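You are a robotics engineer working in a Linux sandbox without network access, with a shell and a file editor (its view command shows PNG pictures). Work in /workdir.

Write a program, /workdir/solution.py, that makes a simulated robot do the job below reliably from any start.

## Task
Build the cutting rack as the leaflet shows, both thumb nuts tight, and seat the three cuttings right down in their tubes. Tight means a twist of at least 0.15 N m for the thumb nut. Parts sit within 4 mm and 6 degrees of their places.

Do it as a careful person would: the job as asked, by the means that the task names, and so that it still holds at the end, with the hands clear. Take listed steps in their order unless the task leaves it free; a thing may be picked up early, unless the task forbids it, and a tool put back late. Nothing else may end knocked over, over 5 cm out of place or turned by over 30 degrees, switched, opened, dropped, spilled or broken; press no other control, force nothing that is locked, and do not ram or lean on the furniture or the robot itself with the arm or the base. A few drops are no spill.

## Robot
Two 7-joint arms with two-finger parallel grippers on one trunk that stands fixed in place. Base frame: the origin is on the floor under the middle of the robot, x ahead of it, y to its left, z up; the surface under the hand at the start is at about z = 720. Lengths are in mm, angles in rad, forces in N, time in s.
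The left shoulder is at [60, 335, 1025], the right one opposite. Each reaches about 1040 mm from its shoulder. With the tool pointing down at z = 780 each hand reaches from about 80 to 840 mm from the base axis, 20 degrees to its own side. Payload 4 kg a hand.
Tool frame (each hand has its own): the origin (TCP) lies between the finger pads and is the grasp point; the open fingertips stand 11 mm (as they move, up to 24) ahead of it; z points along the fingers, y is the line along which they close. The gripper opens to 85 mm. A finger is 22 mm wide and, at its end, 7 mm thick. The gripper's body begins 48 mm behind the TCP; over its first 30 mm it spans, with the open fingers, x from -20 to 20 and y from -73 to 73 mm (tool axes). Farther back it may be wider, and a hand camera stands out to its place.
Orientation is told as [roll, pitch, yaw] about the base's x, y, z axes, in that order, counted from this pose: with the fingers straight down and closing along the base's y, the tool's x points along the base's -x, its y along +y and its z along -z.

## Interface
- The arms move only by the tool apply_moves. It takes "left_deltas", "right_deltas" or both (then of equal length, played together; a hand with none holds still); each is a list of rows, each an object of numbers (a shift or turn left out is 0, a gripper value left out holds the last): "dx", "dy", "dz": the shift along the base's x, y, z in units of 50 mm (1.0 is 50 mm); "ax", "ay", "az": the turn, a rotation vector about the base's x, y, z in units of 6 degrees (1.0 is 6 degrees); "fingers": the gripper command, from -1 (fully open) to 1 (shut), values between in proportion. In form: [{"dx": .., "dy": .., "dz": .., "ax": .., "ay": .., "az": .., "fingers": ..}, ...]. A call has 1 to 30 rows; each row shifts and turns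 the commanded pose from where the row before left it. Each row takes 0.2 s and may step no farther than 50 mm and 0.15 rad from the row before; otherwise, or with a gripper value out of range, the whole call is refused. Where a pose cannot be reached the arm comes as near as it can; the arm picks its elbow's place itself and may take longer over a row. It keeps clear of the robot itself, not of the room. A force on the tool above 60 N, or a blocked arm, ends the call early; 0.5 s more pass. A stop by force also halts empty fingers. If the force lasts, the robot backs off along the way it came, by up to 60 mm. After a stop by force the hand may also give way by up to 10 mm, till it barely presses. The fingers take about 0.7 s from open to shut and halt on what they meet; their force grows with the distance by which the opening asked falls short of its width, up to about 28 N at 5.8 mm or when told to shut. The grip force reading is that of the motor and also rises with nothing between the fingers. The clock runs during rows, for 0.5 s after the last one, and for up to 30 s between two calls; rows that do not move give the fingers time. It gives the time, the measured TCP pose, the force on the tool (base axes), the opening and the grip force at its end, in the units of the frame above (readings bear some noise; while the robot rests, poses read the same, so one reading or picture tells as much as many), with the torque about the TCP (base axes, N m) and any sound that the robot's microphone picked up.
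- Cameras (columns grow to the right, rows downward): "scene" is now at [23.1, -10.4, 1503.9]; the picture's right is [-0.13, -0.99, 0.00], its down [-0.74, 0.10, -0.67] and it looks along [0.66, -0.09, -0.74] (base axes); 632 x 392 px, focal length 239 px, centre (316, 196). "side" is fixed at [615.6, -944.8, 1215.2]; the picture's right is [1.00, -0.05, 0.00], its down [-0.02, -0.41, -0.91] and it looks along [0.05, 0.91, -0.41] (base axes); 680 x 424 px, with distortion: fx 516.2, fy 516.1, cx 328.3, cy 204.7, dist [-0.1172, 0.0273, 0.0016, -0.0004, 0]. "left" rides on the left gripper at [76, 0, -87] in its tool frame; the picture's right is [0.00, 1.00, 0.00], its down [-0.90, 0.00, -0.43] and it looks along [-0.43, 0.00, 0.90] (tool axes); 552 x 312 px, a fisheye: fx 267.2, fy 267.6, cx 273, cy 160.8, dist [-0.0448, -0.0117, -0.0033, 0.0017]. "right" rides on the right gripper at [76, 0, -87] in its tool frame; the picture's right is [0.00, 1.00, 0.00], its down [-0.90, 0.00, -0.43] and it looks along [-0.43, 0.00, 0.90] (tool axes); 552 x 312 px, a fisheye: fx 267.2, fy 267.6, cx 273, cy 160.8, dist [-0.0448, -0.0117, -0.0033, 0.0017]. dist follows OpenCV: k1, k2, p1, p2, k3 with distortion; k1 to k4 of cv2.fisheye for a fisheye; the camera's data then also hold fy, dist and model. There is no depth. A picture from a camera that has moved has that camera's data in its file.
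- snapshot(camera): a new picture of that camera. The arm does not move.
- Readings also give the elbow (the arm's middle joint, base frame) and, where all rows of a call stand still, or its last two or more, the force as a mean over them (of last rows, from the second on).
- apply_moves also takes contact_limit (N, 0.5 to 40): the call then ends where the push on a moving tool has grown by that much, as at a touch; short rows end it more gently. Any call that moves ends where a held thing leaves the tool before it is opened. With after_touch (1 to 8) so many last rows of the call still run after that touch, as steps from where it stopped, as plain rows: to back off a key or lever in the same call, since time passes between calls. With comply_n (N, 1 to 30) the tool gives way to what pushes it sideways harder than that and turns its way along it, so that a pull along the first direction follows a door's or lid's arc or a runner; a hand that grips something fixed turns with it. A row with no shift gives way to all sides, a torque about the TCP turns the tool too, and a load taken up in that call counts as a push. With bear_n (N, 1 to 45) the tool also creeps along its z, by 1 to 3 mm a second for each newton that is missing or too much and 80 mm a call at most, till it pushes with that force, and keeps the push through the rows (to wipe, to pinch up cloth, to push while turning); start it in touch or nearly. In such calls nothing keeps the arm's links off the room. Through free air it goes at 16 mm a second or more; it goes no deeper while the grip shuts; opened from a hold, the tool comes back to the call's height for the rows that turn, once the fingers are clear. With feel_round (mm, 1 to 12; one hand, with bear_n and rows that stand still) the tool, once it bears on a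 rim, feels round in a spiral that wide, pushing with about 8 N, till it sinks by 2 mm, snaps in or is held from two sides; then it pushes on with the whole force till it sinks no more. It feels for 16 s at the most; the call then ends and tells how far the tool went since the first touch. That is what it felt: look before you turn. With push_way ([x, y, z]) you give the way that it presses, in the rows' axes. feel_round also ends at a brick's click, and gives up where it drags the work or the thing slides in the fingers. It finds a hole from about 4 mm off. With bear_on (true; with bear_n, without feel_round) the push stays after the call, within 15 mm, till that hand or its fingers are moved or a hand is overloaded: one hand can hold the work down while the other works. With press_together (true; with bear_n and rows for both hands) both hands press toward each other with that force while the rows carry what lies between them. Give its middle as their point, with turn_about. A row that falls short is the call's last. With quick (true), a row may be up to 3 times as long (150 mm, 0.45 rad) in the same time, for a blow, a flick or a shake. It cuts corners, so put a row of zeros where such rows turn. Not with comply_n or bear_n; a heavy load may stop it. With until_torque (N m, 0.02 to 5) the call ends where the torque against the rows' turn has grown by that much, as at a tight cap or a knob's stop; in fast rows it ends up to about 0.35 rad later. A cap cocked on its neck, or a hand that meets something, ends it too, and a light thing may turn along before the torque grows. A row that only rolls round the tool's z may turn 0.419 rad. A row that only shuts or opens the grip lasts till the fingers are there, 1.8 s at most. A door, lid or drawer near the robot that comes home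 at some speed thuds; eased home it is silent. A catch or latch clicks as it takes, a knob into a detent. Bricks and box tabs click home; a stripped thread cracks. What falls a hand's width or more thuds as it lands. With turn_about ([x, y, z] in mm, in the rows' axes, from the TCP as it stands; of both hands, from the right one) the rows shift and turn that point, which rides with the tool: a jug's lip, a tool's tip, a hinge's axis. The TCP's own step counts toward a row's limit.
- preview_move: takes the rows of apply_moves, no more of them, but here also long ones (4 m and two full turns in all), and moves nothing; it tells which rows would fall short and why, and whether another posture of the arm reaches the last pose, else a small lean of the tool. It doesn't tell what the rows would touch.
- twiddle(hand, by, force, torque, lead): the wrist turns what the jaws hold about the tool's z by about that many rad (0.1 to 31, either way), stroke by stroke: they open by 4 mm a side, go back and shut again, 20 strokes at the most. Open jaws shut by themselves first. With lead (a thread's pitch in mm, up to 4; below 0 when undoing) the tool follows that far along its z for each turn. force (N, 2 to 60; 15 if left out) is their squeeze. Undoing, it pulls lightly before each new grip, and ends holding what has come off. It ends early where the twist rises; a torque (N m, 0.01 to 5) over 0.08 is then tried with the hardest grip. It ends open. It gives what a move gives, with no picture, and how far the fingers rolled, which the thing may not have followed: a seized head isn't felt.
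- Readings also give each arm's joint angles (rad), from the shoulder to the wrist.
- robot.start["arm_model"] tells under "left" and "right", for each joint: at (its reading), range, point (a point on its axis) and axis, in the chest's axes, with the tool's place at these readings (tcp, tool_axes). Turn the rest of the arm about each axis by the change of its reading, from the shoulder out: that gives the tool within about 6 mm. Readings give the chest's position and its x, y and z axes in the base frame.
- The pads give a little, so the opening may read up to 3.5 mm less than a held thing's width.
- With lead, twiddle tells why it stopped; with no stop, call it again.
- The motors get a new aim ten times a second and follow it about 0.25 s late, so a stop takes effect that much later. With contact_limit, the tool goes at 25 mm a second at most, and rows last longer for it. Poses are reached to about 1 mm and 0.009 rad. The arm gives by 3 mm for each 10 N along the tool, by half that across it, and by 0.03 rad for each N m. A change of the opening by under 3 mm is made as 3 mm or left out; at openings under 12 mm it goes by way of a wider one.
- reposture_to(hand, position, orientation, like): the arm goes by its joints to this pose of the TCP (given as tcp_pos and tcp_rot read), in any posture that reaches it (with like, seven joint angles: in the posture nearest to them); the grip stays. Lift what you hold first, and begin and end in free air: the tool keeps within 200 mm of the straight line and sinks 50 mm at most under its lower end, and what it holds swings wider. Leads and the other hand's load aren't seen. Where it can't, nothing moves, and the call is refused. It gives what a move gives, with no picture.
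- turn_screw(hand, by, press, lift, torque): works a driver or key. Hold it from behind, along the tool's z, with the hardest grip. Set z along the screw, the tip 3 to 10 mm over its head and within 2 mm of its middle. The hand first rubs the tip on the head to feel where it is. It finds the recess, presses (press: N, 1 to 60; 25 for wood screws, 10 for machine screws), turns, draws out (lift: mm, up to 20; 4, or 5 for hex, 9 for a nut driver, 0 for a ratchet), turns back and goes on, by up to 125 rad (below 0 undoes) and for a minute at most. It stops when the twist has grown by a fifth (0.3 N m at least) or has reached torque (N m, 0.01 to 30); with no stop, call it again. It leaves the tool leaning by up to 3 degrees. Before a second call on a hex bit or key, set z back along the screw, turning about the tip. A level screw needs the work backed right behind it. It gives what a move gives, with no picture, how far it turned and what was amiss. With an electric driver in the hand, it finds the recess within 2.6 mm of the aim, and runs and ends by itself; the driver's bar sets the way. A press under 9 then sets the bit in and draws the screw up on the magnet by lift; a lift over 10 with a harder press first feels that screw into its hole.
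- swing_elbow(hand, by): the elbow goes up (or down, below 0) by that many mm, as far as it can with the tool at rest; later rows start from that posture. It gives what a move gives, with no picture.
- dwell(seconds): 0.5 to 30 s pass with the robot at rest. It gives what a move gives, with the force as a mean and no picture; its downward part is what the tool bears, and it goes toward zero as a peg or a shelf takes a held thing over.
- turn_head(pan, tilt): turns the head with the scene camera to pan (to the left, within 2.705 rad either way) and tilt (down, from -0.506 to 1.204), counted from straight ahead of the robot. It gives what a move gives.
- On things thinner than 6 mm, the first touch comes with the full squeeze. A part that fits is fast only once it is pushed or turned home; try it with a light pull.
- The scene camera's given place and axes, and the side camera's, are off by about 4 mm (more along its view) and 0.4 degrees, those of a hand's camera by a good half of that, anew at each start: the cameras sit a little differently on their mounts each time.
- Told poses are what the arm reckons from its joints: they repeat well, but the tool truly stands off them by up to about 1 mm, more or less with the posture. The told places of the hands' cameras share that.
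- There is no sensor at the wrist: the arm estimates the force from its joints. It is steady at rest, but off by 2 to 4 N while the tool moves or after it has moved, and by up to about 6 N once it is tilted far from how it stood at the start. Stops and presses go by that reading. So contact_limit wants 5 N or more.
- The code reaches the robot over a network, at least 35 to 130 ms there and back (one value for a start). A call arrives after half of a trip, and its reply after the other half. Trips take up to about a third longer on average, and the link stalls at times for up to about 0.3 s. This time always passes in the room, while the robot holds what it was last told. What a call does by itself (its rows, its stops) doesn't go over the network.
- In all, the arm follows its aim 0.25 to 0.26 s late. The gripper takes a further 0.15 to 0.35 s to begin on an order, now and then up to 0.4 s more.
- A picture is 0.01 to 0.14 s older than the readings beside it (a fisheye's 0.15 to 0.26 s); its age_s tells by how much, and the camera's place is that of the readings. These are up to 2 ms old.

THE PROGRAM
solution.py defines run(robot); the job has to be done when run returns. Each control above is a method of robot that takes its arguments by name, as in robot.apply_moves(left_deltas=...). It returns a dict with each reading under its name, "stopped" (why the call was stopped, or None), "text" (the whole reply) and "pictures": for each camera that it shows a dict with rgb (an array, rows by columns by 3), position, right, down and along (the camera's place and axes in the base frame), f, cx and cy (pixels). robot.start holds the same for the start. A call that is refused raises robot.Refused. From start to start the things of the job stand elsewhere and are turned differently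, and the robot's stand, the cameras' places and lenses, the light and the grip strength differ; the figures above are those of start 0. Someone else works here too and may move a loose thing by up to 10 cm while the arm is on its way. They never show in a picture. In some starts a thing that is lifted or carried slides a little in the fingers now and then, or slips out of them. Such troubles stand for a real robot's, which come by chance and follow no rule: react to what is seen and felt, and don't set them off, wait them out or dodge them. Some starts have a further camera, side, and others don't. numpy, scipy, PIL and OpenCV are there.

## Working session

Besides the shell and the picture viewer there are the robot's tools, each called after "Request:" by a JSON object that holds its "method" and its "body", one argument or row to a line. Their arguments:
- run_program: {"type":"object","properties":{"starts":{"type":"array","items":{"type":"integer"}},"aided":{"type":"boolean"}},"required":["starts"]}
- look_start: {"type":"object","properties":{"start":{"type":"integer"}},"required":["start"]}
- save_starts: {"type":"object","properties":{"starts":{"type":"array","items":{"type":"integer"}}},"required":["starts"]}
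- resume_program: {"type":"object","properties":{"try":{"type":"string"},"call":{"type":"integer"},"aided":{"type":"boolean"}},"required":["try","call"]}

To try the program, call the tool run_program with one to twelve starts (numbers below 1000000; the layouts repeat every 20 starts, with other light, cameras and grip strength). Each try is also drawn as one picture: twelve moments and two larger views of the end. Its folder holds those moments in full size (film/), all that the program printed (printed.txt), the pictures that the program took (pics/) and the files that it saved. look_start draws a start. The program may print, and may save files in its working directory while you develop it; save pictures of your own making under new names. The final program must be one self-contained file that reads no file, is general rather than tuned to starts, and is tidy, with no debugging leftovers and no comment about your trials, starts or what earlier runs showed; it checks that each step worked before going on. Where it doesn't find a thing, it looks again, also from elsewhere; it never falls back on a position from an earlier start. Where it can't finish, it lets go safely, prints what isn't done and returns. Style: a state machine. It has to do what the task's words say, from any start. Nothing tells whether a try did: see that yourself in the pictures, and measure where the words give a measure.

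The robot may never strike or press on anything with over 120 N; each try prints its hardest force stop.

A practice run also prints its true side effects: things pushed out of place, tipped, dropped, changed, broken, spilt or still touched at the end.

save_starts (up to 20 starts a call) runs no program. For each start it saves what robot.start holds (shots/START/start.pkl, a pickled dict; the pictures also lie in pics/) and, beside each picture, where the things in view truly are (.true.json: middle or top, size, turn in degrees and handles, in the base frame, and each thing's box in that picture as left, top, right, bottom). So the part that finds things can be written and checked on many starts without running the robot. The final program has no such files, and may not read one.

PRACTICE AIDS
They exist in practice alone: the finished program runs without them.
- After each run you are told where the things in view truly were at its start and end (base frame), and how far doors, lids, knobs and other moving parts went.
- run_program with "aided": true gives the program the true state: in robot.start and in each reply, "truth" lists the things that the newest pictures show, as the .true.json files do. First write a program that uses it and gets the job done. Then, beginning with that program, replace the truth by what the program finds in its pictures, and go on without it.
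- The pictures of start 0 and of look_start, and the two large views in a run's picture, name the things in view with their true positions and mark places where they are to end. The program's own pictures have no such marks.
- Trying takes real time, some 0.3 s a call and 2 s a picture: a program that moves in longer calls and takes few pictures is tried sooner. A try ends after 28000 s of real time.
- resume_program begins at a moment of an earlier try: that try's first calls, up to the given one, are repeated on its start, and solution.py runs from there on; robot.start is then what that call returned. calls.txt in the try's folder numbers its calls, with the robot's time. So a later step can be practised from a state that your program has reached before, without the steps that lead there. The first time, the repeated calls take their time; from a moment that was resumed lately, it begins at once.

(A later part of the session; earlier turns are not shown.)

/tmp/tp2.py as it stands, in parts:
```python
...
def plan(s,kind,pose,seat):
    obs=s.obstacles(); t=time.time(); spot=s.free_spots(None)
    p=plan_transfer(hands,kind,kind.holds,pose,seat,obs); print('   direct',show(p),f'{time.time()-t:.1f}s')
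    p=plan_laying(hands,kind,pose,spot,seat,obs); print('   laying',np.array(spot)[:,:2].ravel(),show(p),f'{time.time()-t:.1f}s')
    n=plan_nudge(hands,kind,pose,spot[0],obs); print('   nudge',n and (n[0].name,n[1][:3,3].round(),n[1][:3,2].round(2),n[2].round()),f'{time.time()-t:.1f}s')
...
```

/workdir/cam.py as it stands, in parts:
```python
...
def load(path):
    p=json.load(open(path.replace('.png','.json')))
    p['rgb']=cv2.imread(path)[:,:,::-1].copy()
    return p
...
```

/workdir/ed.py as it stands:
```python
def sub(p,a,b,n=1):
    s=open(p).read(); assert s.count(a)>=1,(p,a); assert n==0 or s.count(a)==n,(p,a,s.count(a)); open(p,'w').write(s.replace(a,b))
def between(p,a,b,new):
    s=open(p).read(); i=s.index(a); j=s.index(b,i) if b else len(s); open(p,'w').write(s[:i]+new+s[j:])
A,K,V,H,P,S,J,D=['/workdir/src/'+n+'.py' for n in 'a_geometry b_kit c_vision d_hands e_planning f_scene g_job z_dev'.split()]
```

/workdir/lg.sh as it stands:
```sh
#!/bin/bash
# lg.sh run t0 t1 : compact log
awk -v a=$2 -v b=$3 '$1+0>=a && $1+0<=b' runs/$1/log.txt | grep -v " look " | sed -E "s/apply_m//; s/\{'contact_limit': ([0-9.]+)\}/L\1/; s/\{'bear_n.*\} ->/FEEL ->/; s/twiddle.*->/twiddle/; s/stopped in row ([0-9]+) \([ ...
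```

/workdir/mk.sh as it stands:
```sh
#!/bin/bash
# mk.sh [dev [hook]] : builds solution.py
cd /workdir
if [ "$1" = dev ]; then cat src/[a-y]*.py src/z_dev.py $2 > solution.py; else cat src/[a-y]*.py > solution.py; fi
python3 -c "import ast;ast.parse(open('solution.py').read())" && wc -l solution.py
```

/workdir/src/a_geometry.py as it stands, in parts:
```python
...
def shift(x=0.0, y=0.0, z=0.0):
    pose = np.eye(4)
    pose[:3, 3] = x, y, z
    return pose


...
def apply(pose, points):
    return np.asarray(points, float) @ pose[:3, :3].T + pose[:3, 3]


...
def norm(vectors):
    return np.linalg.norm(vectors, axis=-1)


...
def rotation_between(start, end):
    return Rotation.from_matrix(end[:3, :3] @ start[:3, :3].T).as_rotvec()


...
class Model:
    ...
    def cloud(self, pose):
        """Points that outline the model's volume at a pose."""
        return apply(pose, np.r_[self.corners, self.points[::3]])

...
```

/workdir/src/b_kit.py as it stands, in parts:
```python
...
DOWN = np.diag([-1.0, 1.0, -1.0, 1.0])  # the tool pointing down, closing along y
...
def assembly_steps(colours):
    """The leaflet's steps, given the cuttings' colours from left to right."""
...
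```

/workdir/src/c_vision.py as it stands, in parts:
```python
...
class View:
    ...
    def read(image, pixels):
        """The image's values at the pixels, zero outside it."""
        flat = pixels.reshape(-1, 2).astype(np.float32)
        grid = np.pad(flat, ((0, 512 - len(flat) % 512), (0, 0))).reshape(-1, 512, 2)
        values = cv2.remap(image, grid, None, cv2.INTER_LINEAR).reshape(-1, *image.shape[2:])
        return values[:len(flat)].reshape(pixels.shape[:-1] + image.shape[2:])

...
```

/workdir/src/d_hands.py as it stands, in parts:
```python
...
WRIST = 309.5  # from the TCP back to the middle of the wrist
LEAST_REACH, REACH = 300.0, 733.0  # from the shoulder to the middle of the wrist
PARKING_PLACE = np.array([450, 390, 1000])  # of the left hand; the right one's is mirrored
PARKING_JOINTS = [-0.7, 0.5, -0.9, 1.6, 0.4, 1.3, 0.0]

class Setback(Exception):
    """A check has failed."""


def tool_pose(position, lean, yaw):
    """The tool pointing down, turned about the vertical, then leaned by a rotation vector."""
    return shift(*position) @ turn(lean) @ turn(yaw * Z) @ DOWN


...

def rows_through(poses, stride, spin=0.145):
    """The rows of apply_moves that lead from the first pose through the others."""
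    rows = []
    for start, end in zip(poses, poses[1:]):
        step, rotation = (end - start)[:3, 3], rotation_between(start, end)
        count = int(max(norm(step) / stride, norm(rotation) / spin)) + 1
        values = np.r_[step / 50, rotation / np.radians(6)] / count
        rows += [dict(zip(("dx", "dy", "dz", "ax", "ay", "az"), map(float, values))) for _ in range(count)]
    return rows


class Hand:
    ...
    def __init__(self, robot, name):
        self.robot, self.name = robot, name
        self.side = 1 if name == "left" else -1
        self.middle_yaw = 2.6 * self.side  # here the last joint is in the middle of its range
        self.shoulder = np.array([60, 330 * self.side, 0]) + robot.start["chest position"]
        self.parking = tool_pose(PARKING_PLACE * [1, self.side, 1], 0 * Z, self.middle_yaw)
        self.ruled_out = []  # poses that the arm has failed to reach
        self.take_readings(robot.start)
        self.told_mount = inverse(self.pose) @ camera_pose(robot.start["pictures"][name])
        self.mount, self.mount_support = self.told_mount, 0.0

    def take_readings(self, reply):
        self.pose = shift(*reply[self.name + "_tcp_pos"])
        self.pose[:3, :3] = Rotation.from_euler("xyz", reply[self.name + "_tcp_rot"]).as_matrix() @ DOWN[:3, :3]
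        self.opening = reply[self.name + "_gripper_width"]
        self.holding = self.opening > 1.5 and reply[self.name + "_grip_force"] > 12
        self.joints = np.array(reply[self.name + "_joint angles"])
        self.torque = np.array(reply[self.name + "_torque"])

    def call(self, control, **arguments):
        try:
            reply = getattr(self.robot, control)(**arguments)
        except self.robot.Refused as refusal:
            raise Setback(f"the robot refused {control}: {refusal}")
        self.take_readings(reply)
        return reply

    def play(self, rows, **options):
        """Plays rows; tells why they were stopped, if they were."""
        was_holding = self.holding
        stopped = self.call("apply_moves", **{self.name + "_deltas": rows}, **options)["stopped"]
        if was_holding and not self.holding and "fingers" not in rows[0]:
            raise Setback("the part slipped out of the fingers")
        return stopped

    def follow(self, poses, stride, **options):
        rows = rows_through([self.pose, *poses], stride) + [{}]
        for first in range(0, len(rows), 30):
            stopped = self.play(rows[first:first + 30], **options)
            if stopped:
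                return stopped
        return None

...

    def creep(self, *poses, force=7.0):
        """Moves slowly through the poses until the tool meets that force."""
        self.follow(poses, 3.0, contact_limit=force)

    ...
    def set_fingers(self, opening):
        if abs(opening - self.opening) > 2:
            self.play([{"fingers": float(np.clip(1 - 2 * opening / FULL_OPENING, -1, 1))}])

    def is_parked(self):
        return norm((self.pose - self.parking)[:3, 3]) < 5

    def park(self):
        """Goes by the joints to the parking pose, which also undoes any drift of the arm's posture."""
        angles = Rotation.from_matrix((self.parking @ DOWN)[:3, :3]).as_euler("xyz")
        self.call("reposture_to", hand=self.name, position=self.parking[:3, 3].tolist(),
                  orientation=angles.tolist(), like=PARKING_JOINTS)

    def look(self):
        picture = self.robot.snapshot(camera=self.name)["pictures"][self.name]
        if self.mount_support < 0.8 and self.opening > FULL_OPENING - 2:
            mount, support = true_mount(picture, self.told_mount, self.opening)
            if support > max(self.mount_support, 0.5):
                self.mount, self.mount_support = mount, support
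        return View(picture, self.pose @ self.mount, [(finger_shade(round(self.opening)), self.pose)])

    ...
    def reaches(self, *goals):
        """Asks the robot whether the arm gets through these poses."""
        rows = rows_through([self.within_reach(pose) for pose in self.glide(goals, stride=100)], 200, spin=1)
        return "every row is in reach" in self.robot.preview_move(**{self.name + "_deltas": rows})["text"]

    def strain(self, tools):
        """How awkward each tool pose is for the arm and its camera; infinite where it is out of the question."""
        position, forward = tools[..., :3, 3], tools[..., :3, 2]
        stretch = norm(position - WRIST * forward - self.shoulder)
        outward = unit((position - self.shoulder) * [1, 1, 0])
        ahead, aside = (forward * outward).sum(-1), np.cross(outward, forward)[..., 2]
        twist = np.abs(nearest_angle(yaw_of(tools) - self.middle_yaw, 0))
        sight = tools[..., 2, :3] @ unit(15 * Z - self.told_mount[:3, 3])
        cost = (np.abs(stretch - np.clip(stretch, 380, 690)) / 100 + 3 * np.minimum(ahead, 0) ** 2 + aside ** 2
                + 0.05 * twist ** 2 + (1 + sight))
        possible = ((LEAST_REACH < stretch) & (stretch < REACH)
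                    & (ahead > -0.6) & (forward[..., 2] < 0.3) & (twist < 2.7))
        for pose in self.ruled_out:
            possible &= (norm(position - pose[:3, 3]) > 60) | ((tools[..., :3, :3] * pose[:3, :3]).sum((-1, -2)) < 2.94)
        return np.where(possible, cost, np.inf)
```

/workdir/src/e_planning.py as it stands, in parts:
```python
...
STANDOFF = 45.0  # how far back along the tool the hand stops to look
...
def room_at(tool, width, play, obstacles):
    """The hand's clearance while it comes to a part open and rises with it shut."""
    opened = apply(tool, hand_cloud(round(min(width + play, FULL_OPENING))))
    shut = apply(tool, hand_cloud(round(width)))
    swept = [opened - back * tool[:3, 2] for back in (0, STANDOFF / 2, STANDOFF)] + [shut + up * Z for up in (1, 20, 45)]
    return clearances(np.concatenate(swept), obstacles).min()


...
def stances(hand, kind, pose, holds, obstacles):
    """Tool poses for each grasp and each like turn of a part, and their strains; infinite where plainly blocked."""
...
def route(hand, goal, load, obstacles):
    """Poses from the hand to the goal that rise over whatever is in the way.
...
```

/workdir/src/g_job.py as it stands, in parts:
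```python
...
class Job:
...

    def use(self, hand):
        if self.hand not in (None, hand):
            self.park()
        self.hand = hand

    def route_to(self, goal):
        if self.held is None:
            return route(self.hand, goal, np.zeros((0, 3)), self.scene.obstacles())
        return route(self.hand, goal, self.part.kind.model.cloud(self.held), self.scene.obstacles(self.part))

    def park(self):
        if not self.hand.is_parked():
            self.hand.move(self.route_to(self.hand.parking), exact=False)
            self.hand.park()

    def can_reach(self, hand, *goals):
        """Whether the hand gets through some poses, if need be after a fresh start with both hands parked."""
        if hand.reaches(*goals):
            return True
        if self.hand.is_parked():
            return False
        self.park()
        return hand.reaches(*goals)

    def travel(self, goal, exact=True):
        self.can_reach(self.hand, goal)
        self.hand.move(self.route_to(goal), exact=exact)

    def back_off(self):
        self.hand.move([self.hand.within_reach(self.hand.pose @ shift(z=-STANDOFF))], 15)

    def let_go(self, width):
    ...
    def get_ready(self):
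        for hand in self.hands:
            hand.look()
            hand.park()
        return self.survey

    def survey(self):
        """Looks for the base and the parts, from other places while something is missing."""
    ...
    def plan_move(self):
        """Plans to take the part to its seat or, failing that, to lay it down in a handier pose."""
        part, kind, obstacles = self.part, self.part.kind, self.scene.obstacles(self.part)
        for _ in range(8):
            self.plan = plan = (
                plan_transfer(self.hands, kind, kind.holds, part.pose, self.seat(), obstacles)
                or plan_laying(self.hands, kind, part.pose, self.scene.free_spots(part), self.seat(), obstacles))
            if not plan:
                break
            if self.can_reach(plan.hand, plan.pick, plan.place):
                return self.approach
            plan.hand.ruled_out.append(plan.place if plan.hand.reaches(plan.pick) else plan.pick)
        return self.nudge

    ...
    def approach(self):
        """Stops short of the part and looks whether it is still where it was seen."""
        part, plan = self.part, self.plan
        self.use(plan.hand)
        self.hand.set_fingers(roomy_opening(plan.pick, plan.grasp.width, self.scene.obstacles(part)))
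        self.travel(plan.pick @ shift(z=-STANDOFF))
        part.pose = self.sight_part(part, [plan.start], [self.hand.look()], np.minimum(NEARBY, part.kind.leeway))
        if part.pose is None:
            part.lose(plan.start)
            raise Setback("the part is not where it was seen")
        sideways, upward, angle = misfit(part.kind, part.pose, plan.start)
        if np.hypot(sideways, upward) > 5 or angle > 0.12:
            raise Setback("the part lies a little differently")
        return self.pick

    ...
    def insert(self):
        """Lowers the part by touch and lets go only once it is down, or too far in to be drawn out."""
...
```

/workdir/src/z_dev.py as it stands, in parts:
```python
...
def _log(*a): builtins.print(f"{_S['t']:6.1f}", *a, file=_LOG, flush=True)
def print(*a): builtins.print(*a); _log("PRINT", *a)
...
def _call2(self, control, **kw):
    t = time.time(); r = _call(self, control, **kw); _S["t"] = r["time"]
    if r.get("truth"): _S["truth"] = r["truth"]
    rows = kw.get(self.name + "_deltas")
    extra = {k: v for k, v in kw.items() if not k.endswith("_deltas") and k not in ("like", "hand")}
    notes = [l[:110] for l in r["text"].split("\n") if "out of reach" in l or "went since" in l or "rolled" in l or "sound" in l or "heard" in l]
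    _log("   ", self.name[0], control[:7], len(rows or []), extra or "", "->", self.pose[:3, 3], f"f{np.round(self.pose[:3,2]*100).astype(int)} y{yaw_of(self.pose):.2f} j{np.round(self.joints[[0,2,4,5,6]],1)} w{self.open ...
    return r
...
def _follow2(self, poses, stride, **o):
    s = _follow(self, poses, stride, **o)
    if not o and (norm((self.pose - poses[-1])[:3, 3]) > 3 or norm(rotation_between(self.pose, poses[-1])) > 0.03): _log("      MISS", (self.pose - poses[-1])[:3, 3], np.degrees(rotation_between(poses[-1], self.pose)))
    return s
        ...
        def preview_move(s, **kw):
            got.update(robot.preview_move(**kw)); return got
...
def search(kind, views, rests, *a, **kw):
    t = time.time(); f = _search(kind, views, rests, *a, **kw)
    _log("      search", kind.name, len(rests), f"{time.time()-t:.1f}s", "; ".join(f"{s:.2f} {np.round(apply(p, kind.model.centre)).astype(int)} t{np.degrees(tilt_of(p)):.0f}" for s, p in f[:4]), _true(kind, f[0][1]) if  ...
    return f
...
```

```bash
cd /workdir && W=170 ./lg.sh 035_start21 926 945 | grep -v " fit " | cut -c1-200 | head -9; echo; grep -B7 "fingers shut at" runs/035_start22/log.txt runs/035_start32/log.txt -h | grep -E "fit|apply_m 1 " | sed -E "s/ +/ /g" | cut -c1-190 | head -24; echo; for r in runs/03[05]_start*; do grep -A8 -h "PICK yellow" $r/log.txt | grep "apply_m 1 " | tail -1 | sed -E "s/ +/ /g" | cut -c1-110; done
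```

```text
 926.5 l 22 -> [449.8 391.5 1000.1] f[0 0 -100] y2.61 j[0.7 1.9 2.2 -1.7 -1.4] w52.5 F [-1.3, -1.4, 0.4] 
 940.1 l repostu 0 {'position': [450.0, 390.0, 1000.0], 'orientation': [0.0, 0.0, 2.6]} -> [450. 390.1 999.5] f[0 0 -100] y2.60 j[-0.9 -1. 0.4 1.2 0.3] w52.5 F [-2.2, 0.0
 941.4 r 1 -> [449.7 -389.9 1000.4] f[0 0 -100] y-2.60 j[-0.8 -1. 0.3 1.2 0.3] w52.8 F [-1.0, 1.3, 0.9] 
 945.0 r 14 -> [558.7 -464.7 795.6] f[86 50 -9] y-2.60 j[-1.7 -1.3 0.8 0.3 1.4] w52.8 F [-1.5, 1.1, 2.6] STOP14: the arm was blocked (upper arm on something outside); the
 945.0 MISS [-2. -0.1 0.4] [-1.9 1.6 -0. ]
 945.0 PRINT pink cutting: STOP14: the arm was blocked (upper arm on something outside); the commanded pose is now the measured one
 945.0 PLAN_MOVE pink cutting
 945.0 plan right 1.57 [599.6 -442. 792.9] [86. 50. -5.] [702.7 -79.3 852.9] [96. 26. -5.] w 25 goal [719.4 -74.8 839. ] ruled out [0, 0]
 945.0 APPROACH pink cutting

1030.0 fit yellow cutting 0.78 [ 612.3 -294. 778.7] moved [-0.8 0.1 -0.6] [0.8 0.2 2.2] tilt 0.8 TRUE [615.0, -295.0, 780.0] err [-2.7 1. 0.2] yaw -90.0 tilt 0
1036.0 l apply_m 1 -> [ 601. -280.7 793.1] f[ 70 -71 -6] y2.35 j[ 0.7 -0.3 0. -1.2 0.3] w30.8 F [1.3, -1.3, 0.8] 
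1037.3 l apply_m 1 -> [ 599.8 -281.8 792.9] f[ 70 -71 -6] y2.34 j[ 0.7 -0.3 0. -1.2 0.3] w53.2 F [1.7, -0.8, 1.0] 
1119.9 fit yellow cutting 0.77 [ 612.1 -294.4 779.1] moved [-0.1 0.6 -0.1] [0.5 0.2 0.5] tilt 1.2 TRUE [615.0, -296.0, 780.0] err [-2.9 1.6 0.6] yaw -90.0 tilt 0
1126.2 l apply_m 1 -> [ 601.7 -280.6 794.2] f[ 70 -71 -6] y2.34 j[ 0.7 -0.3 0. -1.2 0.3] w31.2 F [4.2, 1.4, 1.8] 
1127.6 l apply_m 1 -> [ 599.6 -282.5 794. ] f[ 70 -71 -6] y2.34 j[ 0.7 -0.3 0. -1.2 0.3] w53.2 F [2.3, -0.5, 3.2] 
1210.3 fit yellow cutting 0.82 [ 612.1 -294.4 778.9] moved [-0.1 0.5 -0.5] [-0.1 0.8 0.7] tilt 1.1 TRUE [615.0, -296.0, 780.0] err [-2.9 1.5 0.4] yaw -89.0 tilt 0
1216.8 l apply_m 1 -> [ 601.8 -280.4 793.6] f[ 70 -71 -6] y2.32 j[ 0.7 -0.3 0. -1.2 0.3] w31.2 F [4.7, 1.9, 2.2] 
1218.1 l apply_m 1 -> [ 599.5 -282.3 793.7] f[ 70 -71 -6] y2.32 j[ 0.7 -0.3 0. -1.2 0.3] w52.8 F [3.4, -1.7, 0.3] 
1302.2 fit yellow cutting 0.81 [ 612.2 -294.8 778.8] moved [-0.4 0. -1.1] [-0.7 0.9 1.6] tilt 0.4 TRUE [615.0, -296.0, 780.0] err [-2.8 1.2 0.3] yaw -88.0 tilt 0
1308.0 l apply_m 1 -> [ 602. -280.4 793.8] f[ 70 -72 -6] y2.32 j[ 0.7 -0.3 0. -1.2 0.3] w31.6 F [3.7, 0.6, 1.9] 
1309.2 l apply_m 1 -> [ 601. -282.4 792.8] f[ 69 -72 -6] y2.31 j[ 0.7 -0.3 0.1 -1.2 0.3] w53.2 F [2.9, -1.4, 2.1] 
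1008.2 fit yellow cutting 0.76 [ 613.1 -294.8 779.2] moved [-0.7 1.4 -0.5] [ 1.2 0. -0.6] tilt 1.2 TRUE [615.0, -296.0, 780.0] err [-1.9 1.1 0.7] yaw -90.0 tilt 0
1013.7 l apply_m 1 -> [ 601.8 -281.8 793.5] f[ 71 -71 -4] y2.36 j[ 0.7 -0.3 0. -1.2 0.3] w30.8 F [4.7, 4.4, -1.2] 
1015.1 l apply_m 1 -> [ 600.6 -283.4 793.2] f[ 70 -71 -4] y2.35 j[ 0.7 -0.3 0. -1.2 0.3] w53.3 F [4.7, 2.3, -1.7] 
1094.8 fit yellow cutting 0.76 [ 613.1 -295.5 779.2] moved [-0.8 1.4 -0.1] [ 0.2 0.4 -0.6] tilt 1.2 TRUE [616.0, -296.0, 780.0] err [-2.9 0.5 0.7] yaw -90.0 tilt 0
1100.9 l apply_m 1 -> [ 603.4 -281.6 793.6] f[ 71 -70 -6] y2.34 j[ 0.7 -0.3 -0. -1.2 0.3] w32.0 F [4.5, 5.1, 0.5] 
1102.3 l apply_m 1 -> [ 601.1 -283.7 793.7] f[ 70 -71 -6] y2.34 j[ 0.7 -0.3 0. -1.2 0.3] w53.3 F [4.7, 0.6, -1.5] 
1182.6 fit yellow cutting 0.75 [ 612.9 -295.9 779.1] moved [-0.7 0.9 0.2] [ 0.6 0.3 -0.5] tilt 0.5 TRUE [615.0, -296.0, 780.0] err [-2.1 0.1 0.6] yaw -90.0 tilt 0
1188.8 l apply_m 1 -> [ 603.3 -282.3 792.9] f[ 71 -70 -5] y2.35 j[ 0.7 -0.3 0. -1.2 0.3] w31.1 F [3.7, 4.1, -1.5] 
1190.0 l apply_m 1 -> [ 602. -283.8 792.7] f[ 71 -70 -5] y2.35 j[ 0.7 -0.3 -0. -1.2 0.3] w52.7 F [4.2, 1.6, -1.6] 
1272.4 fit yellow cutting 0.77 [ 612.3 -295. 779.7] moved [-1.1 1.9 -0.2] [0.8 0.9 1.9] tilt 1.6 TRUE [615.0, -296.0, 780.0] err [-2.7 1. 1.2] yaw -91.0 tilt 0
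1278.5 l apply_m 1 -> [ 602.2 -281.2 793.6] f[ 71 -70 -6] y2.35 j[ 0.7 -0.3 -0. -1.2 0.3] w31.1 F [7.6, 2.0, -2.2] 
1279.7 l apply_m 1 -> [ 600.1 -282.6 793.2] f[ 71 -70 -6] y2.34 j[ 0.7 -0.3 0. -1.2 0.3] w52.7 F [6.7, 0.9, -1.8] 

 858.4 r apply_m 1 -> [ 596.3 -290.3 794.6] f[ 96 -26 -13] y2.88 j[ 0.7 0.3 -0.8 -1.5 -0.6] w24.7 F [-2.3, 1.7
 878.3 r apply_m 1 -> [ 553.3 -279.2 800.5] f[ 96 -25 -12] y2.88 j[ 0.8 0.2 -0.9 -1.6 -0.7] w85.1 F [3.9, 1.1,
1080.9 r apply_m 1 -> [ 596.2 -290.3 794.1] f[ 96 -26 -12] y2.88 j[ 0.8 0.3 -0.8 -1.5 -0.6] w24.3 F [-0.5, -0.
 893.5 r apply_m 1 -> [ 595.2 -290.9 795.1] f[ 96 -25 -12] y2.88 j[ 0.7 0.3 -0.8 -1.6 -0.6] w24.9 F [-1.7, 2.3
 858.4 r apply_m 1 -> [ 596.1 -298.9 792.5] f[96 27 -2] y-2.87 j[-0.6 -0.4 0.8 -1.7 0.8] w25.7 F [0.8, -1.5, 2
1393.4 l apply_m 1 -> [ 599.5 -282.6 792. ] f[ 70 -72 -6] y2.34 j[ 0.7 -0.3 0. -1.2 0.3] w26.0 F [4.4, -2.9, 1
1224.7 l apply_m 1 -> [ 600.1 -282.7 793.2] f[ 70 -71 -5] y2.35 j[ 1.5 1.2 -0.4 -0.9 -1.2] w26.1 F [-2.3, -3.3
1018.0 l apply_m 1 -> [ 600.9 -283. 793.4] f[ 70 -71 -6] y2.35 j[ 0.7 -0.3 0. -1.2 0.3] w25.6 F [-3.6, 0.5, -1
1635.0 l apply_m 1 -> [ 599.8 -283.5 792.5] f[ 71 -70 -5] y2.35 j[ 0.7 -0.3 0. -1.2 0.3] w25.9 F [5.0, 1.6, -2
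```

View /workdir/runs/035_start21/film.png

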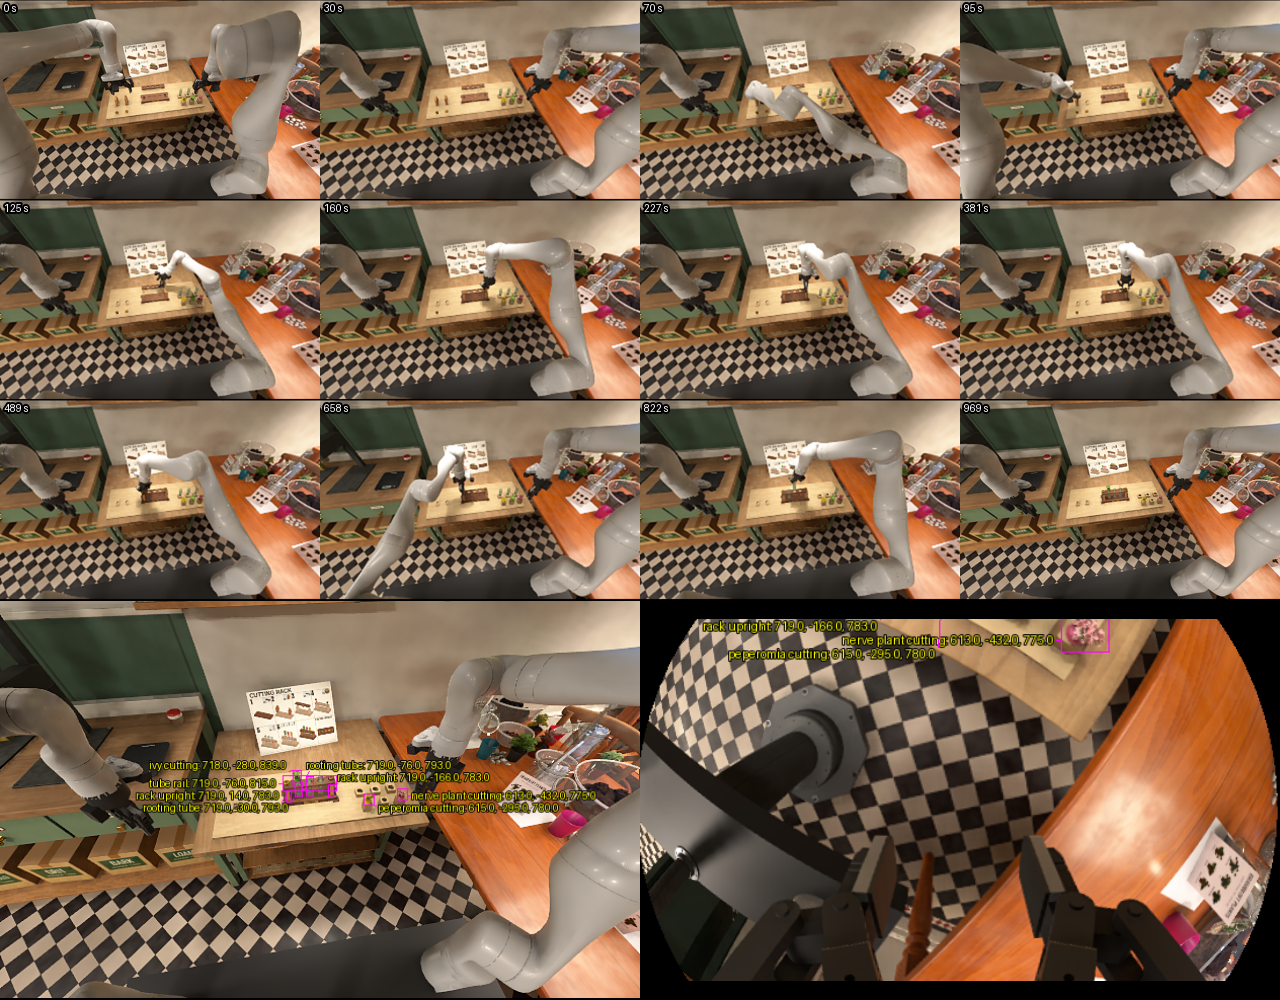

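```bash
cd /workdir && sed -n '300,303p' runs/035_start21/calls.txt | cut -c1-400; python3 - <<'EOF'
import pickle,numpy as np
np.set_printoptions(precision=2,suppress=True,linewidth=170)
s=pickle.load(open('shots/0/start.pkl','rb'))
for h in ('right','left'):
    m=s['arm_model'][h]
    print(h, m.keys() if hasattr(m,'keys') else type(m))
    print(m)
print(s['chest position'])
EOF
grep -n "arm_model\|def fk\|def ik" *.py /tmp/*.py old/*.py 2>/dev/null | head
```

```text
300 945.2 s preview_move
301 945.2 s preview_move
302 946.4 s apply_moves
303 946.6 s preview_move
right dict_keys(['at', 'range', 'point', 'axis', 'slides', 'tcp', 'tool_axes'])
{'at': [-0.60493, 0.68574, -1.09293, 1.46869, 0.61331, 1.35734, 2.61764], 'range': [[-3.05433, 3.05433], [-2.19911, 2.19911], [-3.05433, 3.05433], [0.03491, 2.53073], [-3.05433, 3.05433], [-2.04204, 2.04204], [-3.05433, 3.05433]], 'point': [[60.0, -330.0, -128.4], [56.9, -334.4, 0.0], [162.9, -415.4, 162.8], [270.5, -486.3, 329.2], [445.1, -379.6, 288.9], [534.7, -327.7, 266.5], [534.8, -327.5, 99.1]], 'axis': [[0.0, 0.0, 1.0], [0.5687, 0.8226, 0.0], [-0.5208, 0.3601, -0.774], [-0.3037, 0.7692, 0.5622], [-0.8467, -0.4885, 0.2109], [-0.4998, 0.8661, -0.0005], [-0.0011, -0.0001, 1.0]], 'slides': [False, False, False, False, False, False, False], 'tcp': [534.9, -327.5, -43.0], 'tool_axes': [[-1.0, 0.0006, -0.0011], [0.0006, 1.0, 0.0001], [0.0011, 0.0001, -1.0]]}
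left dict_keys(['at', 'range', 'point', 'axis', 'slides', 'tcp', 'tool_axes'])
{'at': [-0.01466, 0.33022, -0.64438, 1.50727, 0.20159, 1.37113, 2.49495], 'range': [[-3.05433, 3.05433], [-2.19911, 2.19911], [-3.05433, 3.05433], [0.03491, 2.53073], [-3.05433, 3.05433], [-2.04204, 2.04204], [-3.05433, 3.05433]], 'point': [[60.0, 330.0, -128.4], [59.9, 335.4, 0.0], [128.0, 342.8, 199.0], [192.7, 338.6, 399.3], [352.6, 210.9, 359.1], [435.5, 148.5, 338.1], [435.5, 148.6, 170.6]], 'axis': [[0.0, 0.0, -1.0], [-0.0147, 0.9999, 0.0], [0.3242, 0.0048, 0.946], [0.5564, 0.8078, -0.1948], [0.7841, -0.588, -0.1987], [0.6002, 0.7998, 0.0016], [0.0007, 0.0014, -1.0]], 'slides': [False, False, False, False, False, False, False], 'tcp': [435.6, 148.8, 28.6], 'tool_axes': [[-1.0, -0.0029, -0.0007], [-0.0029, 1.0, 0.0014], [0.0007, 0.0014, -1.0]]}
[0.0, 0.1, 1024.7]
explib.py:28:        s.log.append(dict(tag=tag,cam=c,pic=o['pictures'][c],st={k:v for k,v in s.last.items() if k not in('pictures','arm_model')}))
old/f2.py:5:def fk(m,q):
old/f2.py:12:  am=pickle.load(open(f'shots/{s}/start.pkl','rb'))['arm_model']
```

```bash
cd /workdir && cat > /tmp/e3.py <<'EOF'
import sys; sys.path.insert(0,'/workdir')
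from ed import *
sub(H,'''        self.torque = np.array(reply[self.name + "_torque"])
''','''        self.torque = np.array(reply[self.name + "_torque"])
        self.elbow_height = reply[self.name + "_elbow"][2]
''')
between(H,"    def follow(","    def creep",'''    def follow(self, poses, stride, batch=30, **options):
        """Plays the rows through some poses, raising the elbow between batches if it has sunk."""
        rows = rows_through([self.pose, *poses], stride) + [{}]
        for first in range(0, len(rows), batch):
            if first and self.elbow_height < LOW_ELBOW:
                self.call("swing_elbow", hand=self.name, by=LOW_ELBOW + 40 - self.elbow_height)
            stopped = self.play(rows[first:first + batch], **options)
            if stopped:
                return stopped
        return None

    def move(self, poses, stride=40.0, exact=True):
        """Moves through free air, with a second go at the last pose if the first one misses it."""
        low = min(apply(pose, -WRIST * Z)[2] for pose in poses) < LOW_ELBOW
        for path in (poses, poses[-1:]):
            stopped = self.follow(path, stride, batch=5 if low else 30)
            miss, skew = norm((self.pose - poses[-1])[:3, 3]), norm(rotation_between(self.pose, poses[-1]))
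            if not stopped and (miss < 6 and skew < 0.05 or not exact):
                return
            if stopped or miss > 25 or skew > 0.2:
                break
        self.ruled_out.append(poses[-1])
        raise Setback(stopped or "the arm fell short")

''')
sub(H,"PARKING_PLACE =","LOW_ELBOW = 960.0  # below this height the arm may meet the furniture round the table\nPARKING_PLACE =")
sub(D,"j{np.round(self.joints[[0,2,4,5,6]],1)} w","j{np.round(self.joints,1)} e{np.round(r[self.name+'_elbow']).astype(int)} w")
sub(D,"if not o and (norm","if 'contact_limit' not in o and (norm")
EOF
python3 /tmp/e3.py && cat > hook_x.py <<'EOF'


def dev_hook(job, robot):
    def go():
        job.get_ready(); job.survey()
        job.steps = assembly_steps(["green", "pink", "yellow"])
        base = job.scene.base
        print(robot.preview_move(right_deltas=[{"dz": 1}]).keys())
        for hand in job.hands:
            for step in job.steps[-3:]:
                part = next(p for p in job.scene.parts if p.kind is step.kind)
                obstacles = job.scene.obstacles(part)
                tools, strains = stances(hand, step.kind, part.pose, step.kind.holds, obstacles)
                seat = base @ shift(*step.seat)
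                for k, grasp in enumerate(step.kind.holds[:2]):
                    for tool, strain in zip(tools[k], strains[k]):
                        if np.isinf(strain) or room_at(tool, 25, 9, obstacles) < 0.5: continue
                        t2, s2 = stances(hand, step.kind, seat, [grasp], obstacles)
                        place = t2[0][s2[0].argmin()]
                        _log("TRY", hand.name, step.name, np.round(tool[:3, 2] * 100), f"strain {strain:.2f}", np.round(place[:3, 2] * 100), "stretch", round(norm(apply(tool, -WRIST * Z) - hand.shoulder)))
                        try:
                            job.use(hand); hand.set_fingers(53); hand.ruled_out.clear()
                            _log("REACH", hand.reaches(tool, place))
                            job.travel(tool @ shift(z=-STANDOFF)); _log("AT standoff")
                            job.travel(shift(z=70) @ place); _log("AT over")
                            hand.move([place], 20); _log("AT place")
                        except Setback as e: _log("FAIL", e)
                        try: job.park()
                        except Setback as e: _log("FAIL park", e)
    job.run = go
EOF
./mk.sh dev hook_x.py
```

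```text
1893 solution.py
```

Request:
{"method": "run_program", "body": {
  "starts": [21]
}}

```text
start 21: the program ran to its end; ended at 694 s after 414 calls; force stops 0; side effects: none; picture: runs/036_start21/film.png
truly, at the start (base frame, mm): rack upright middle [703.0, 235.0, 777.0], turned -90.0 degrees; rack upright middle [703.0, 160.0, 777.0], turned -90.0 degrees; tube rail middle [848.0, -75.0, 749.0], turned -90.0 degrees; rooting tube middle [698.0, -290.0, 778.0], turned -90.0 degrees; rooting tube middle [698.0, -359.0, 778.0], turned -90.0 degrees; rooting tube middle [698.0, -428.0, 778.0], turned -90.0 degrees; ivy cutting middle [612.0, -363.0, 779.0], turned -90.0 degrees; nerve plant cutting middle [613.0, -432.0, 775.0], turned -90.0 degrees; peperomia cutting middle [615.0, -296.0, 780.0], turned -90.0 degrees; thumb nut middle [608.0, 235.0, 739.0], turned -90.0 degrees; thumb nut middle [608.0, 160.0, 739.0], turned -90.0 degrees; cutting rack base middle [718.0, -75.0, 742.0], turned -90.0 degrees; cutting rack board middle [728.0, -75.0, 749.0], turned -90.0 degrees
truly, at the end (base frame, mm): rack upright middle [703.0, 235.0, 777.0], turned -90.0 degrees; rack upright middle [703.0, 160.0, 777.0], turned -90.0 degrees; tube rail middle [848.0, -75.0, 749.0], turned -90.0 degrees; rooting tube middle [698.0, -290.0, 778.0], turned -90.0 degrees; rooting tube middle [698.0, -359.0, 778.0], turned -90.0 degrees; rooting tube middle [698.0, -428.0, 778.0], turned -90.0 degrees; ivy cutting middle [612.0, -363.0, 779.0], turned -90.0 degrees; nerve plant cutting middle [613.0, -432.0, 775.0], turned -90.0 degrees; peperomia cutting middle [615.0, -296.0, 780.0], turned -90.0 degrees; thumb nut middle [608.0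, 235.0, 739.0], turned -90.0 degrees; thumb nut middle [608.0, 160.0, 739.0], turned -90.0 degrees
dict_keys(['stopped', 'text', 'every row is in reach', 'pictures'])
```

```bash
cd /workdir && cat > /tmp/ex.py <<'EOF'
import re,sys
L=open(f'/workdir/runs/{sys.argv[1]}/log.txt').read().split('\n')
i=next(k for k,l in enumerate(L) if 'TRY' in l)
low=9999; last=''; sw=0; t0=0
for l in L[i:]:
    l=re.sub(r' +',' ',l).replace('[ ','[')
    m=re.search(r'j(\[.*?\]) e\[(.*?)\]',l)
    if m:
        e=[int(x) for x in m[2].split()]; low=min(low,e[2]); last=f"{m[1]} e{e}"; sw+='swing' in l
        if 'stopped' in l: print('    ',l[-150:])
    elif ' AT ' in l:
        if 'over' not in l: print('     ',l.split()[2],f"{float(l.split()[0])-t0:.0f}s",last,'low',low,'sw',sw); low=9999; sw=0; t0=float(l.split()[0])
    elif 'TRY' in l: print(l); low=9999; sw=0; t0=float(l.split()[0])
    elif 'REACH True' not in l: print('   ',l[:200])
EOF
python3 /tmp/ex.py 036_start21; grep -m4 swing runs/036_start21/log.txt | cut -c1-230
```

```text
 32.9 TRY right green cutting [96. 26. -5.] strain 1.14 [86. 50. -5.] stretch 344
      standoff 23s [-1.1 1.6 -0.5 2.3 1.1 -1.3 0.9] e[248, -706, 1013] low 1012 sw 0
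      place 10s [-0.3 1.5 -0.9 1.9 0.4 -1.2 0.9] e[463, -450, 1044] low 1044 sw 0
 76.6 TRY right pink cutting [100. 1. -5.] strain 1.21 [96. 26. -5.] stretch 332
      standoff 8s [-0.9 1.6 -0.4 2.3 0.9 -1.8 0.8] e[308, -670, 1011] low 1011 sw 0
      place 9s [-0.2 1.5 -0.9 2. 0.2 -1.6 0.9] e[473, -409, 1048] low 1048 sw 0
 111.8 TRY right pink cutting [96. 27. -5.] strain 0.89 [96. 26. -5.] stretch 375
      standoff 6s [-1.3 1.6 -0.6 2.2 1.2 -1. 0.7] e[147, -742, 1019] low 1018 sw 0
      place 9s [-0.3 1.7 -1.1 2. 0.3 -1.5 1.2] e[464, -444, 989] low 989 sw 0
 145.8 TRY right pink cutting [86. 51. -5.] strain 0.82 [96. 26. -5.] stretch 440
     53.3 F [0.2, 1.0, 1.1] stopped in row 4 (right hand): the arm was blocked (upper arm on something outside); the commanded pose is now the measured one
     150.6 MISS [-2.2 -0.2 2.6] [-2.1 1.8 0.4]
     150.6 FAIL stopped in row 4 (right hand): the arm was blocked (upper arm on something outside); the commanded pose is now the measured one
 156.2 TRY right pink cutting [70. 71. -5.] strain 1.08 [96. 26. -5.] stretch 516
     164.7 MISS [-3.3 2. 8.5] [-2.2 1.9 -1.1]
     165.7 MISS [-4.3 2.4 9.2] [-2. 1.2 -0.7]
     165.7 FAIL the arm fell short
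     171.2 MISS [5.9 -3. -18.9] [4.2 -3.4 -0.5]
 173.5 TRY right pink cutting [49. 87. -5.] strain 1.29 [96. 26. -5.] stretch 593
     181.4 MISS [-1.9 1.5 9.3] [-2.1 1.2 -0.8]
     182.4 MISS [-1.7 1.4 9.5] [-2. 1.2 -0.9]
     182.4 FAIL the arm fell short
     188.3 MISS [4. -2.1 -20.4] [4.2 -3.3 0. ]
 190.0 TRY right pink cutting [25. 97. -5.] strain 1.39 [96. 26. -5.] stretch 668
     196.8 MISS [-1.5 -0.2 9.6] [-2.4 0.6 -0.9]
     197.8 MISS [1.3 -2.1 10. ] [-2. 0.6 -1.8]
     197.8 FAIL the arm fell short
     203.9 MISS [-1.1 1.5 -17.5] [4.3 -2.5 -0.1]
 205.0 TRY right yellow cutting [0. -100. -5.] strain 1.65 [96. 26. -5.] stretch 695
      standoff 10s [0.7 1.7 0.1 0.4 1. 2. -2.2] e[394, -79, 974] low 974 sw 0
     228.4 MISS [0.1 1.9 44.6] [-0.2 0.1 -0.7]
     228.4 FAIL the arm fell short
 250.2 TRY right yellow cutting [26. -96. -5.] strain 1.50 [86. 50. -5.] stretch 623
      standoff 9s [0.7 1.5 0. 1.1 1.1 1.7 -2.6] e[376, -55, 1067] low 1066 sw 0
     .3 F [-0.2, 0.2, -1.1] stopped in row 2 (right hand): the arm was blocked (upper arm on something outside); the commanded pose is now the measured one
     272.8 MISS [-0.1 -6.4 27.1] [-1.6 0.8 -2. ]
     272.8 FAIL stopped in row 2 (right hand): the arm was blocked (upper arm on something outside); the commanded pose is now the measured one
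 280.2 TRY right yellow cutting [50. -86. -5.] strain 1.31 [96. 26. -5.] stretch 547
      standoff 8s [0.9 1.4 0.2 1.5 1.2 1.4 -2.8] e[325, -12, 1103] low 1103 sw 0
     300.1 MISS [0.4 2.8 17.5] [-0.6 -0.1 -0.5]
      place 13s [0.3 1.2 -0.1 2. 3.1 1.6 -3.1] e[437, -223, 1179] low 1179 sw 0
     307.0 MISS [109.5 118.4 -64.6] [15.7 -34.5 -7.3]
 317.1 TRY right yellow cutting [71. -70. -5.] strain 1.03 [96. 26. -5.] stretch 470
      standoff 8s [1.1 1.4 0.5 1.8 1.3 1.1 -3.1] e[242, 43, 1095] low 1095 sw 0
      place 14s [1.2 1.8 1.2 2.1 -0.4 -1.2 -1.4] e[230, 45, 939] low 838 sw 2
 361.4 TRY right yellow cutting [87. -50. -5.] strain 0.80 [96. 26. -5.] stretch 399
     369.5 MISS [-7.8 -9. 17.1] [-0.9 8.5 0.6]
     370.3 MISS [-6.6 -8. 16.3] [-0.9 8.5 0.6]
     370.3 FAIL the arm fell short
 379.4 TRY right yellow cutting [97. -26. -5.] strain 1.17 [96. 26. -5.] stretch 343
     387.9 MISS [12.9 2.5 28. ] [-1.9 8.6 0.4]
     387.9 FAIL the arm fell short
 396.8 TRY left green cutting [97. -25. -5.] strain 0.74 [87. -50. -5.] stretch 691
      standoff 13s [1.2 1.5 -0.2 0.9 2.1 1.2 -2.4] e[220, -59, 1042] low 1042 sw 0
     410.1 NOREACH l [704.3 -20.4 922.2] left hand would fall short: row 4 (row 4: joint 5, 7 at its end (1 is at the shoulder); short by 34.0 mm and 0.035 rad; another posture of the arm reaches the last
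      place 21s [0.3 1.2 -0.2 1.8 0.1 -1.4 0.2] e[432, 202, 1175] low 1169 sw 0
 440.3 TRY left yellow cutting [0. -100. -5.] strain 0.87 [87. -50. -5.] stretch 666
      standoff 16s [0.1 1.6 -0.8 1. -1.2 0.8 2.5] e[477, 280, 1002] low 874 sw 2
     464.6 MISS [-12. -16.2 -19.4] [4. 3.9 -8.7]
     464.6 FAIL the arm fell short
 479.1 TRY left yellow cutting [26. -96. -5.] strain 0.60 [71. -70. -5.] stretch 603
      standoff 15s [-0.1 2.1 -1.7 1.3 0.8 0. 1.3] e[426, 362, 818] low 811 sw 1
      place 8s [-0.1 1.6 -1.1 1.6 0.5 -0.8 0.9] e[477, 388, 1015] low 947 sw 1
 514.0 TRY left yellow cutting [50. -86. -5.] strain 0.42 [87. -50. -5.] stretch 564
      standoff 12s [0.3 1.5 -0.7 1.6 0.6 -1. 0.5] e[466, 224, 1053] low 1052 sw 0
      place 6s [0.2 1.4 -0.7 1.7 0.1 -1.3 0.7] e[464, 245, 1106] low 1106 sw 0
 544.4 TRY left yellow cutting [71. -70. -5.] strain 0.37 [87. -50. -5.] stretch 555
      standoff 10s [0.7 1.4 -0.3 1.6 0. -1.4 0.3] e[377, 65, 1105] low 1105 sw 0
      place 6s [0.5 1.2 -0.2 1.7 -0.1 -1.3 0.2] e[410, 143, 1165] low 1160 sw 0
 571.4 TRY left yellow cutting [87. -50. -5.] strain 0.47 [87. -50. -5.] stretch 580
      standoff 12s [1.4 1.4 0.5 1.5 -0.8 -1. -0.2] e[145, -78, 1086] low 1086 sw 0
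      place 8s [1. 1.3 0.6 1.7 -0.3 -1.2 -0.5] e[275, -15, 1132] low 1131 sw 0
 611.7 TRY left yellow cutting [97. -26. -5.] strain 0.68 [87. -50. -5.] stretch 631
      standoff 12s [1.1 1.4 -0.2 1.2 2.2 1.4 -2.6] e[249, -41, 1082] low 1081 sw 0
      place 6s [0.5 1.2 -0.2 1.7 3.1 1.3 -2.9] e[406, 136, 1166] low 1163 sw 0
 652.1 TRY left yellow cutting [100. 0. -5.] strain 1.07 [87. -50. -5.] stretch 702
      standoff 11s [1.3 1.6 0.2 0.7 1.6 1.3 -2.3] e[162, -78, 1022] low 1020 sw 0
      place 7s [0.5 1.2 -0.2 1.7 3.1 1.3 -2.9] e[406, 138, 1167] low 1143 sw 0
     693.8 real 666 cpu 17
    
 163.9     r swing_e 0 {'by': 132.0} -> [ 567.5 -476.1  803.8] f[ 71  69 -10] y-2.37 j[-1.5  1.7 -1.   1.6 -0.5  0.7  2.4] e[  84 -749  996] w53.3 F [-9.6, 3.6, 20.8] 
 180.3     r swing_e 0 {'by': 76.89999999999998} -> [ 575.3 -480.9  808.6] f[ 49  86 -15] y-2.13 j[-1.3  1.6 -1.1  1.3 -0.2  1.1  2. ] e[ 144 -742  998] w53.3 F [-2.5, -0.1, 1.2] 
 271.1     r swing_e 0 {'by': 172.89999999999998} -> [ 700.9 -131.8  923.2] f[ 88  47 -11] y-2.67 j[-0.6  2.1 -1.8  2.1  3.1  1.  -1. ] e[ 356 -554  827] w53.3 F [-0.7, 0.3, -1.6]  right hand out of reach, approached as far as the
 331.8     r swing_e 0 {'by': 162.0} -> [ 636.6 -188.9  857.7] f[ 93 -25 -25] y2.88 j[ 1.5  1.6  1.3  2.1  0.1 -0.4 -1.7] e[110  87 994] w53.3 F [0.0, 0.5, 0.0] 
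```

```bash
cd /workdir && cat > /tmp/e4.py <<'EOF'
import sys; sys.path.insert(0,'/workdir')
from ed import *
between(H,"PARKING_PLACE =","class Setback",'''LANE = 530.0  # and so may a low wrist that is farther than this to either side

# Where the left hand waits, the right one's pose being mirrored: place, forward lean, yaw and joint angles.
Station = namedtuple("Station", "place lean yaw joints")
PARKED = Station((450, 390, 1000), 0.0, 2.6, (-0.7, 0.5, -0.9, 1.6, 0.4, 1.3, 0.0))
LEVEL = Station((700, 230, 1000), np.pi / 2, np.pi, (0.3, 0.8, 0.0, 2.2, 0.0, -1.45, 0.0))  # the wrist bent upward


''')
sub(H,'''def rows_through(''','''def station_for(tool):
    return LEVEL if tool[2, 2] > -0.3 else PARKED


def rows_through(''')
sub(H,'''        self.parking = tool_pose(PARKING_PLACE * [1, self.side, 1], 0 * Z, self.middle_yaw)
''','')
between(H,"    def is_parked","    def look(",'''    def pose_at(self, station):
        return tool_pose(np.multiply(station.place, [1, self.side, 1]), -station.lean * Y, station.yaw * self.side)

    def is_at(self, station):
        return norm((self.pose - self.pose_at(station))[:3, 3]) < 5

    def reposture(self, station):
        """Goes by the joints to a station, which also undoes any drift of the arm's posture."""
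        pose = self.pose_at(station)
        angles = Rotation.from_matrix((pose @ DOWN)[:3, :3]).as_euler("xyz")
        self.call("reposture_to", hand=self.name, position=pose[:3, 3].tolist(),
                  orientation=angles.tolist(), like=list(station.joints))

''')
sub(H,'''        stretch = norm(position - WRIST * forward - self.shoulder)
''','''        wrist = position - WRIST * forward
        stretch, off_centre = norm(wrist - self.shoulder), np.abs(wrist[..., 1]) * (wrist[..., 2] < LOW_ELBOW - 60)
''')
sub(H,'''((LEAST_REACH < stretch) & (stretch < REACH)
''','''((LEAST_REACH < stretch) & (stretch < REACH) & (off_centre < LANE)
''')
sub(H,'''                + 0.05 * twist ** 2 + (1 + sight))''','''                + np.maximum(off_centre + 80 - LANE, 0) / 100 + 0.05 * twist ** 2 + (1 + sight))''')
between(J,"    def use(self","    def back_off",'''    def use(self, hand):
        if self.hand not in (None, hand):
            self.go_to(PARKED)
        self.hand = hand

    def route_to(self, goal):
        if self.held is None:
            return route(self.hand, goal, np.zeros((0, 3)), self.scene.obstacles())
        return route(self.hand, goal, self.part.kind.model.cloud(self.held), self.scene.obstacles(self.part))

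    def go_to(self, station):
        hand = self.hand
        if not hand.is_at(station):
            if not hand.is_at(station_for(hand.pose)):
                hand.move(self.route_to(hand.pose_at(station_for(hand.pose))), exact=False)
            hand.reposture(station)

    def can_reach(self, *goals):
        """Whether the hand gets through some poses, if need be after a fresh start from a station."""
        hand, station = self.hand, station_for(goals[0])
        bent_down = station is LEVEL and self.held is None and hand.joints[5] > 0
        if not bent_down and hand.reaches(*goals):
            return True
        self.go_to(station)
        return hand.reaches(*goals)

    def travel(self, goal, exact=True):
        self.can_reach(goal)
        self.hand.move(self.route_to(goal), exact=exact)

''')
sub(J,"            hand.park()\n","            hand.reposture(PARKED)\n")
sub(J,"            self.park()\n","            self.go_to(PARKED)\n")
sub(J,'''            if self.can_reach(plan.hand, plan.pick, plan.place):
''','''            self.use(plan.hand)
            if self.can_reach(plan.pick, plan.place):
''')
sub(J,'''        part, plan = self.part, self.plan
        self.use(plan.hand)
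''','''        part, plan = self.part, self.plan
''')
sub(H,'''return "every row is in reach" in self.robot.preview_move(**{self.name + "_deltas": rows})["text"]''','''return "every row is in reach" in self.robot.preview_move(**{self.name + "_deltas": rows})["text"]''')
EOF
python3 /tmp/e4.py && sed -i 's/_log("REACH", hand.reaches(tool, place))/_log("REACH", job.can_reach(tool, place))/; s/job.park()/job.go_to(PARKED)/' hook_x.py && sed -i 's/obstacles = job.scene.obstacles(part)/obstacles = job.scene.obstacles(part)/' hook_x.py && ./mk.sh dev hook_x.py && grep -n "park" src/*.py
```

```text
1907 solution.py
src/g_job.py:54:        self.hand = None  # the hand at work; the other one is parked
```

```bash
cd /workdir && sed -i 's/room_at(tool, 25, 9, obstacles) < 0.5/room_at(tool @ shift(z=-35), 25, 28, obstacles) < 0.5/' hook_x.py && ./mk.sh dev hook_x.py
```

```text
1907 solution.py
```

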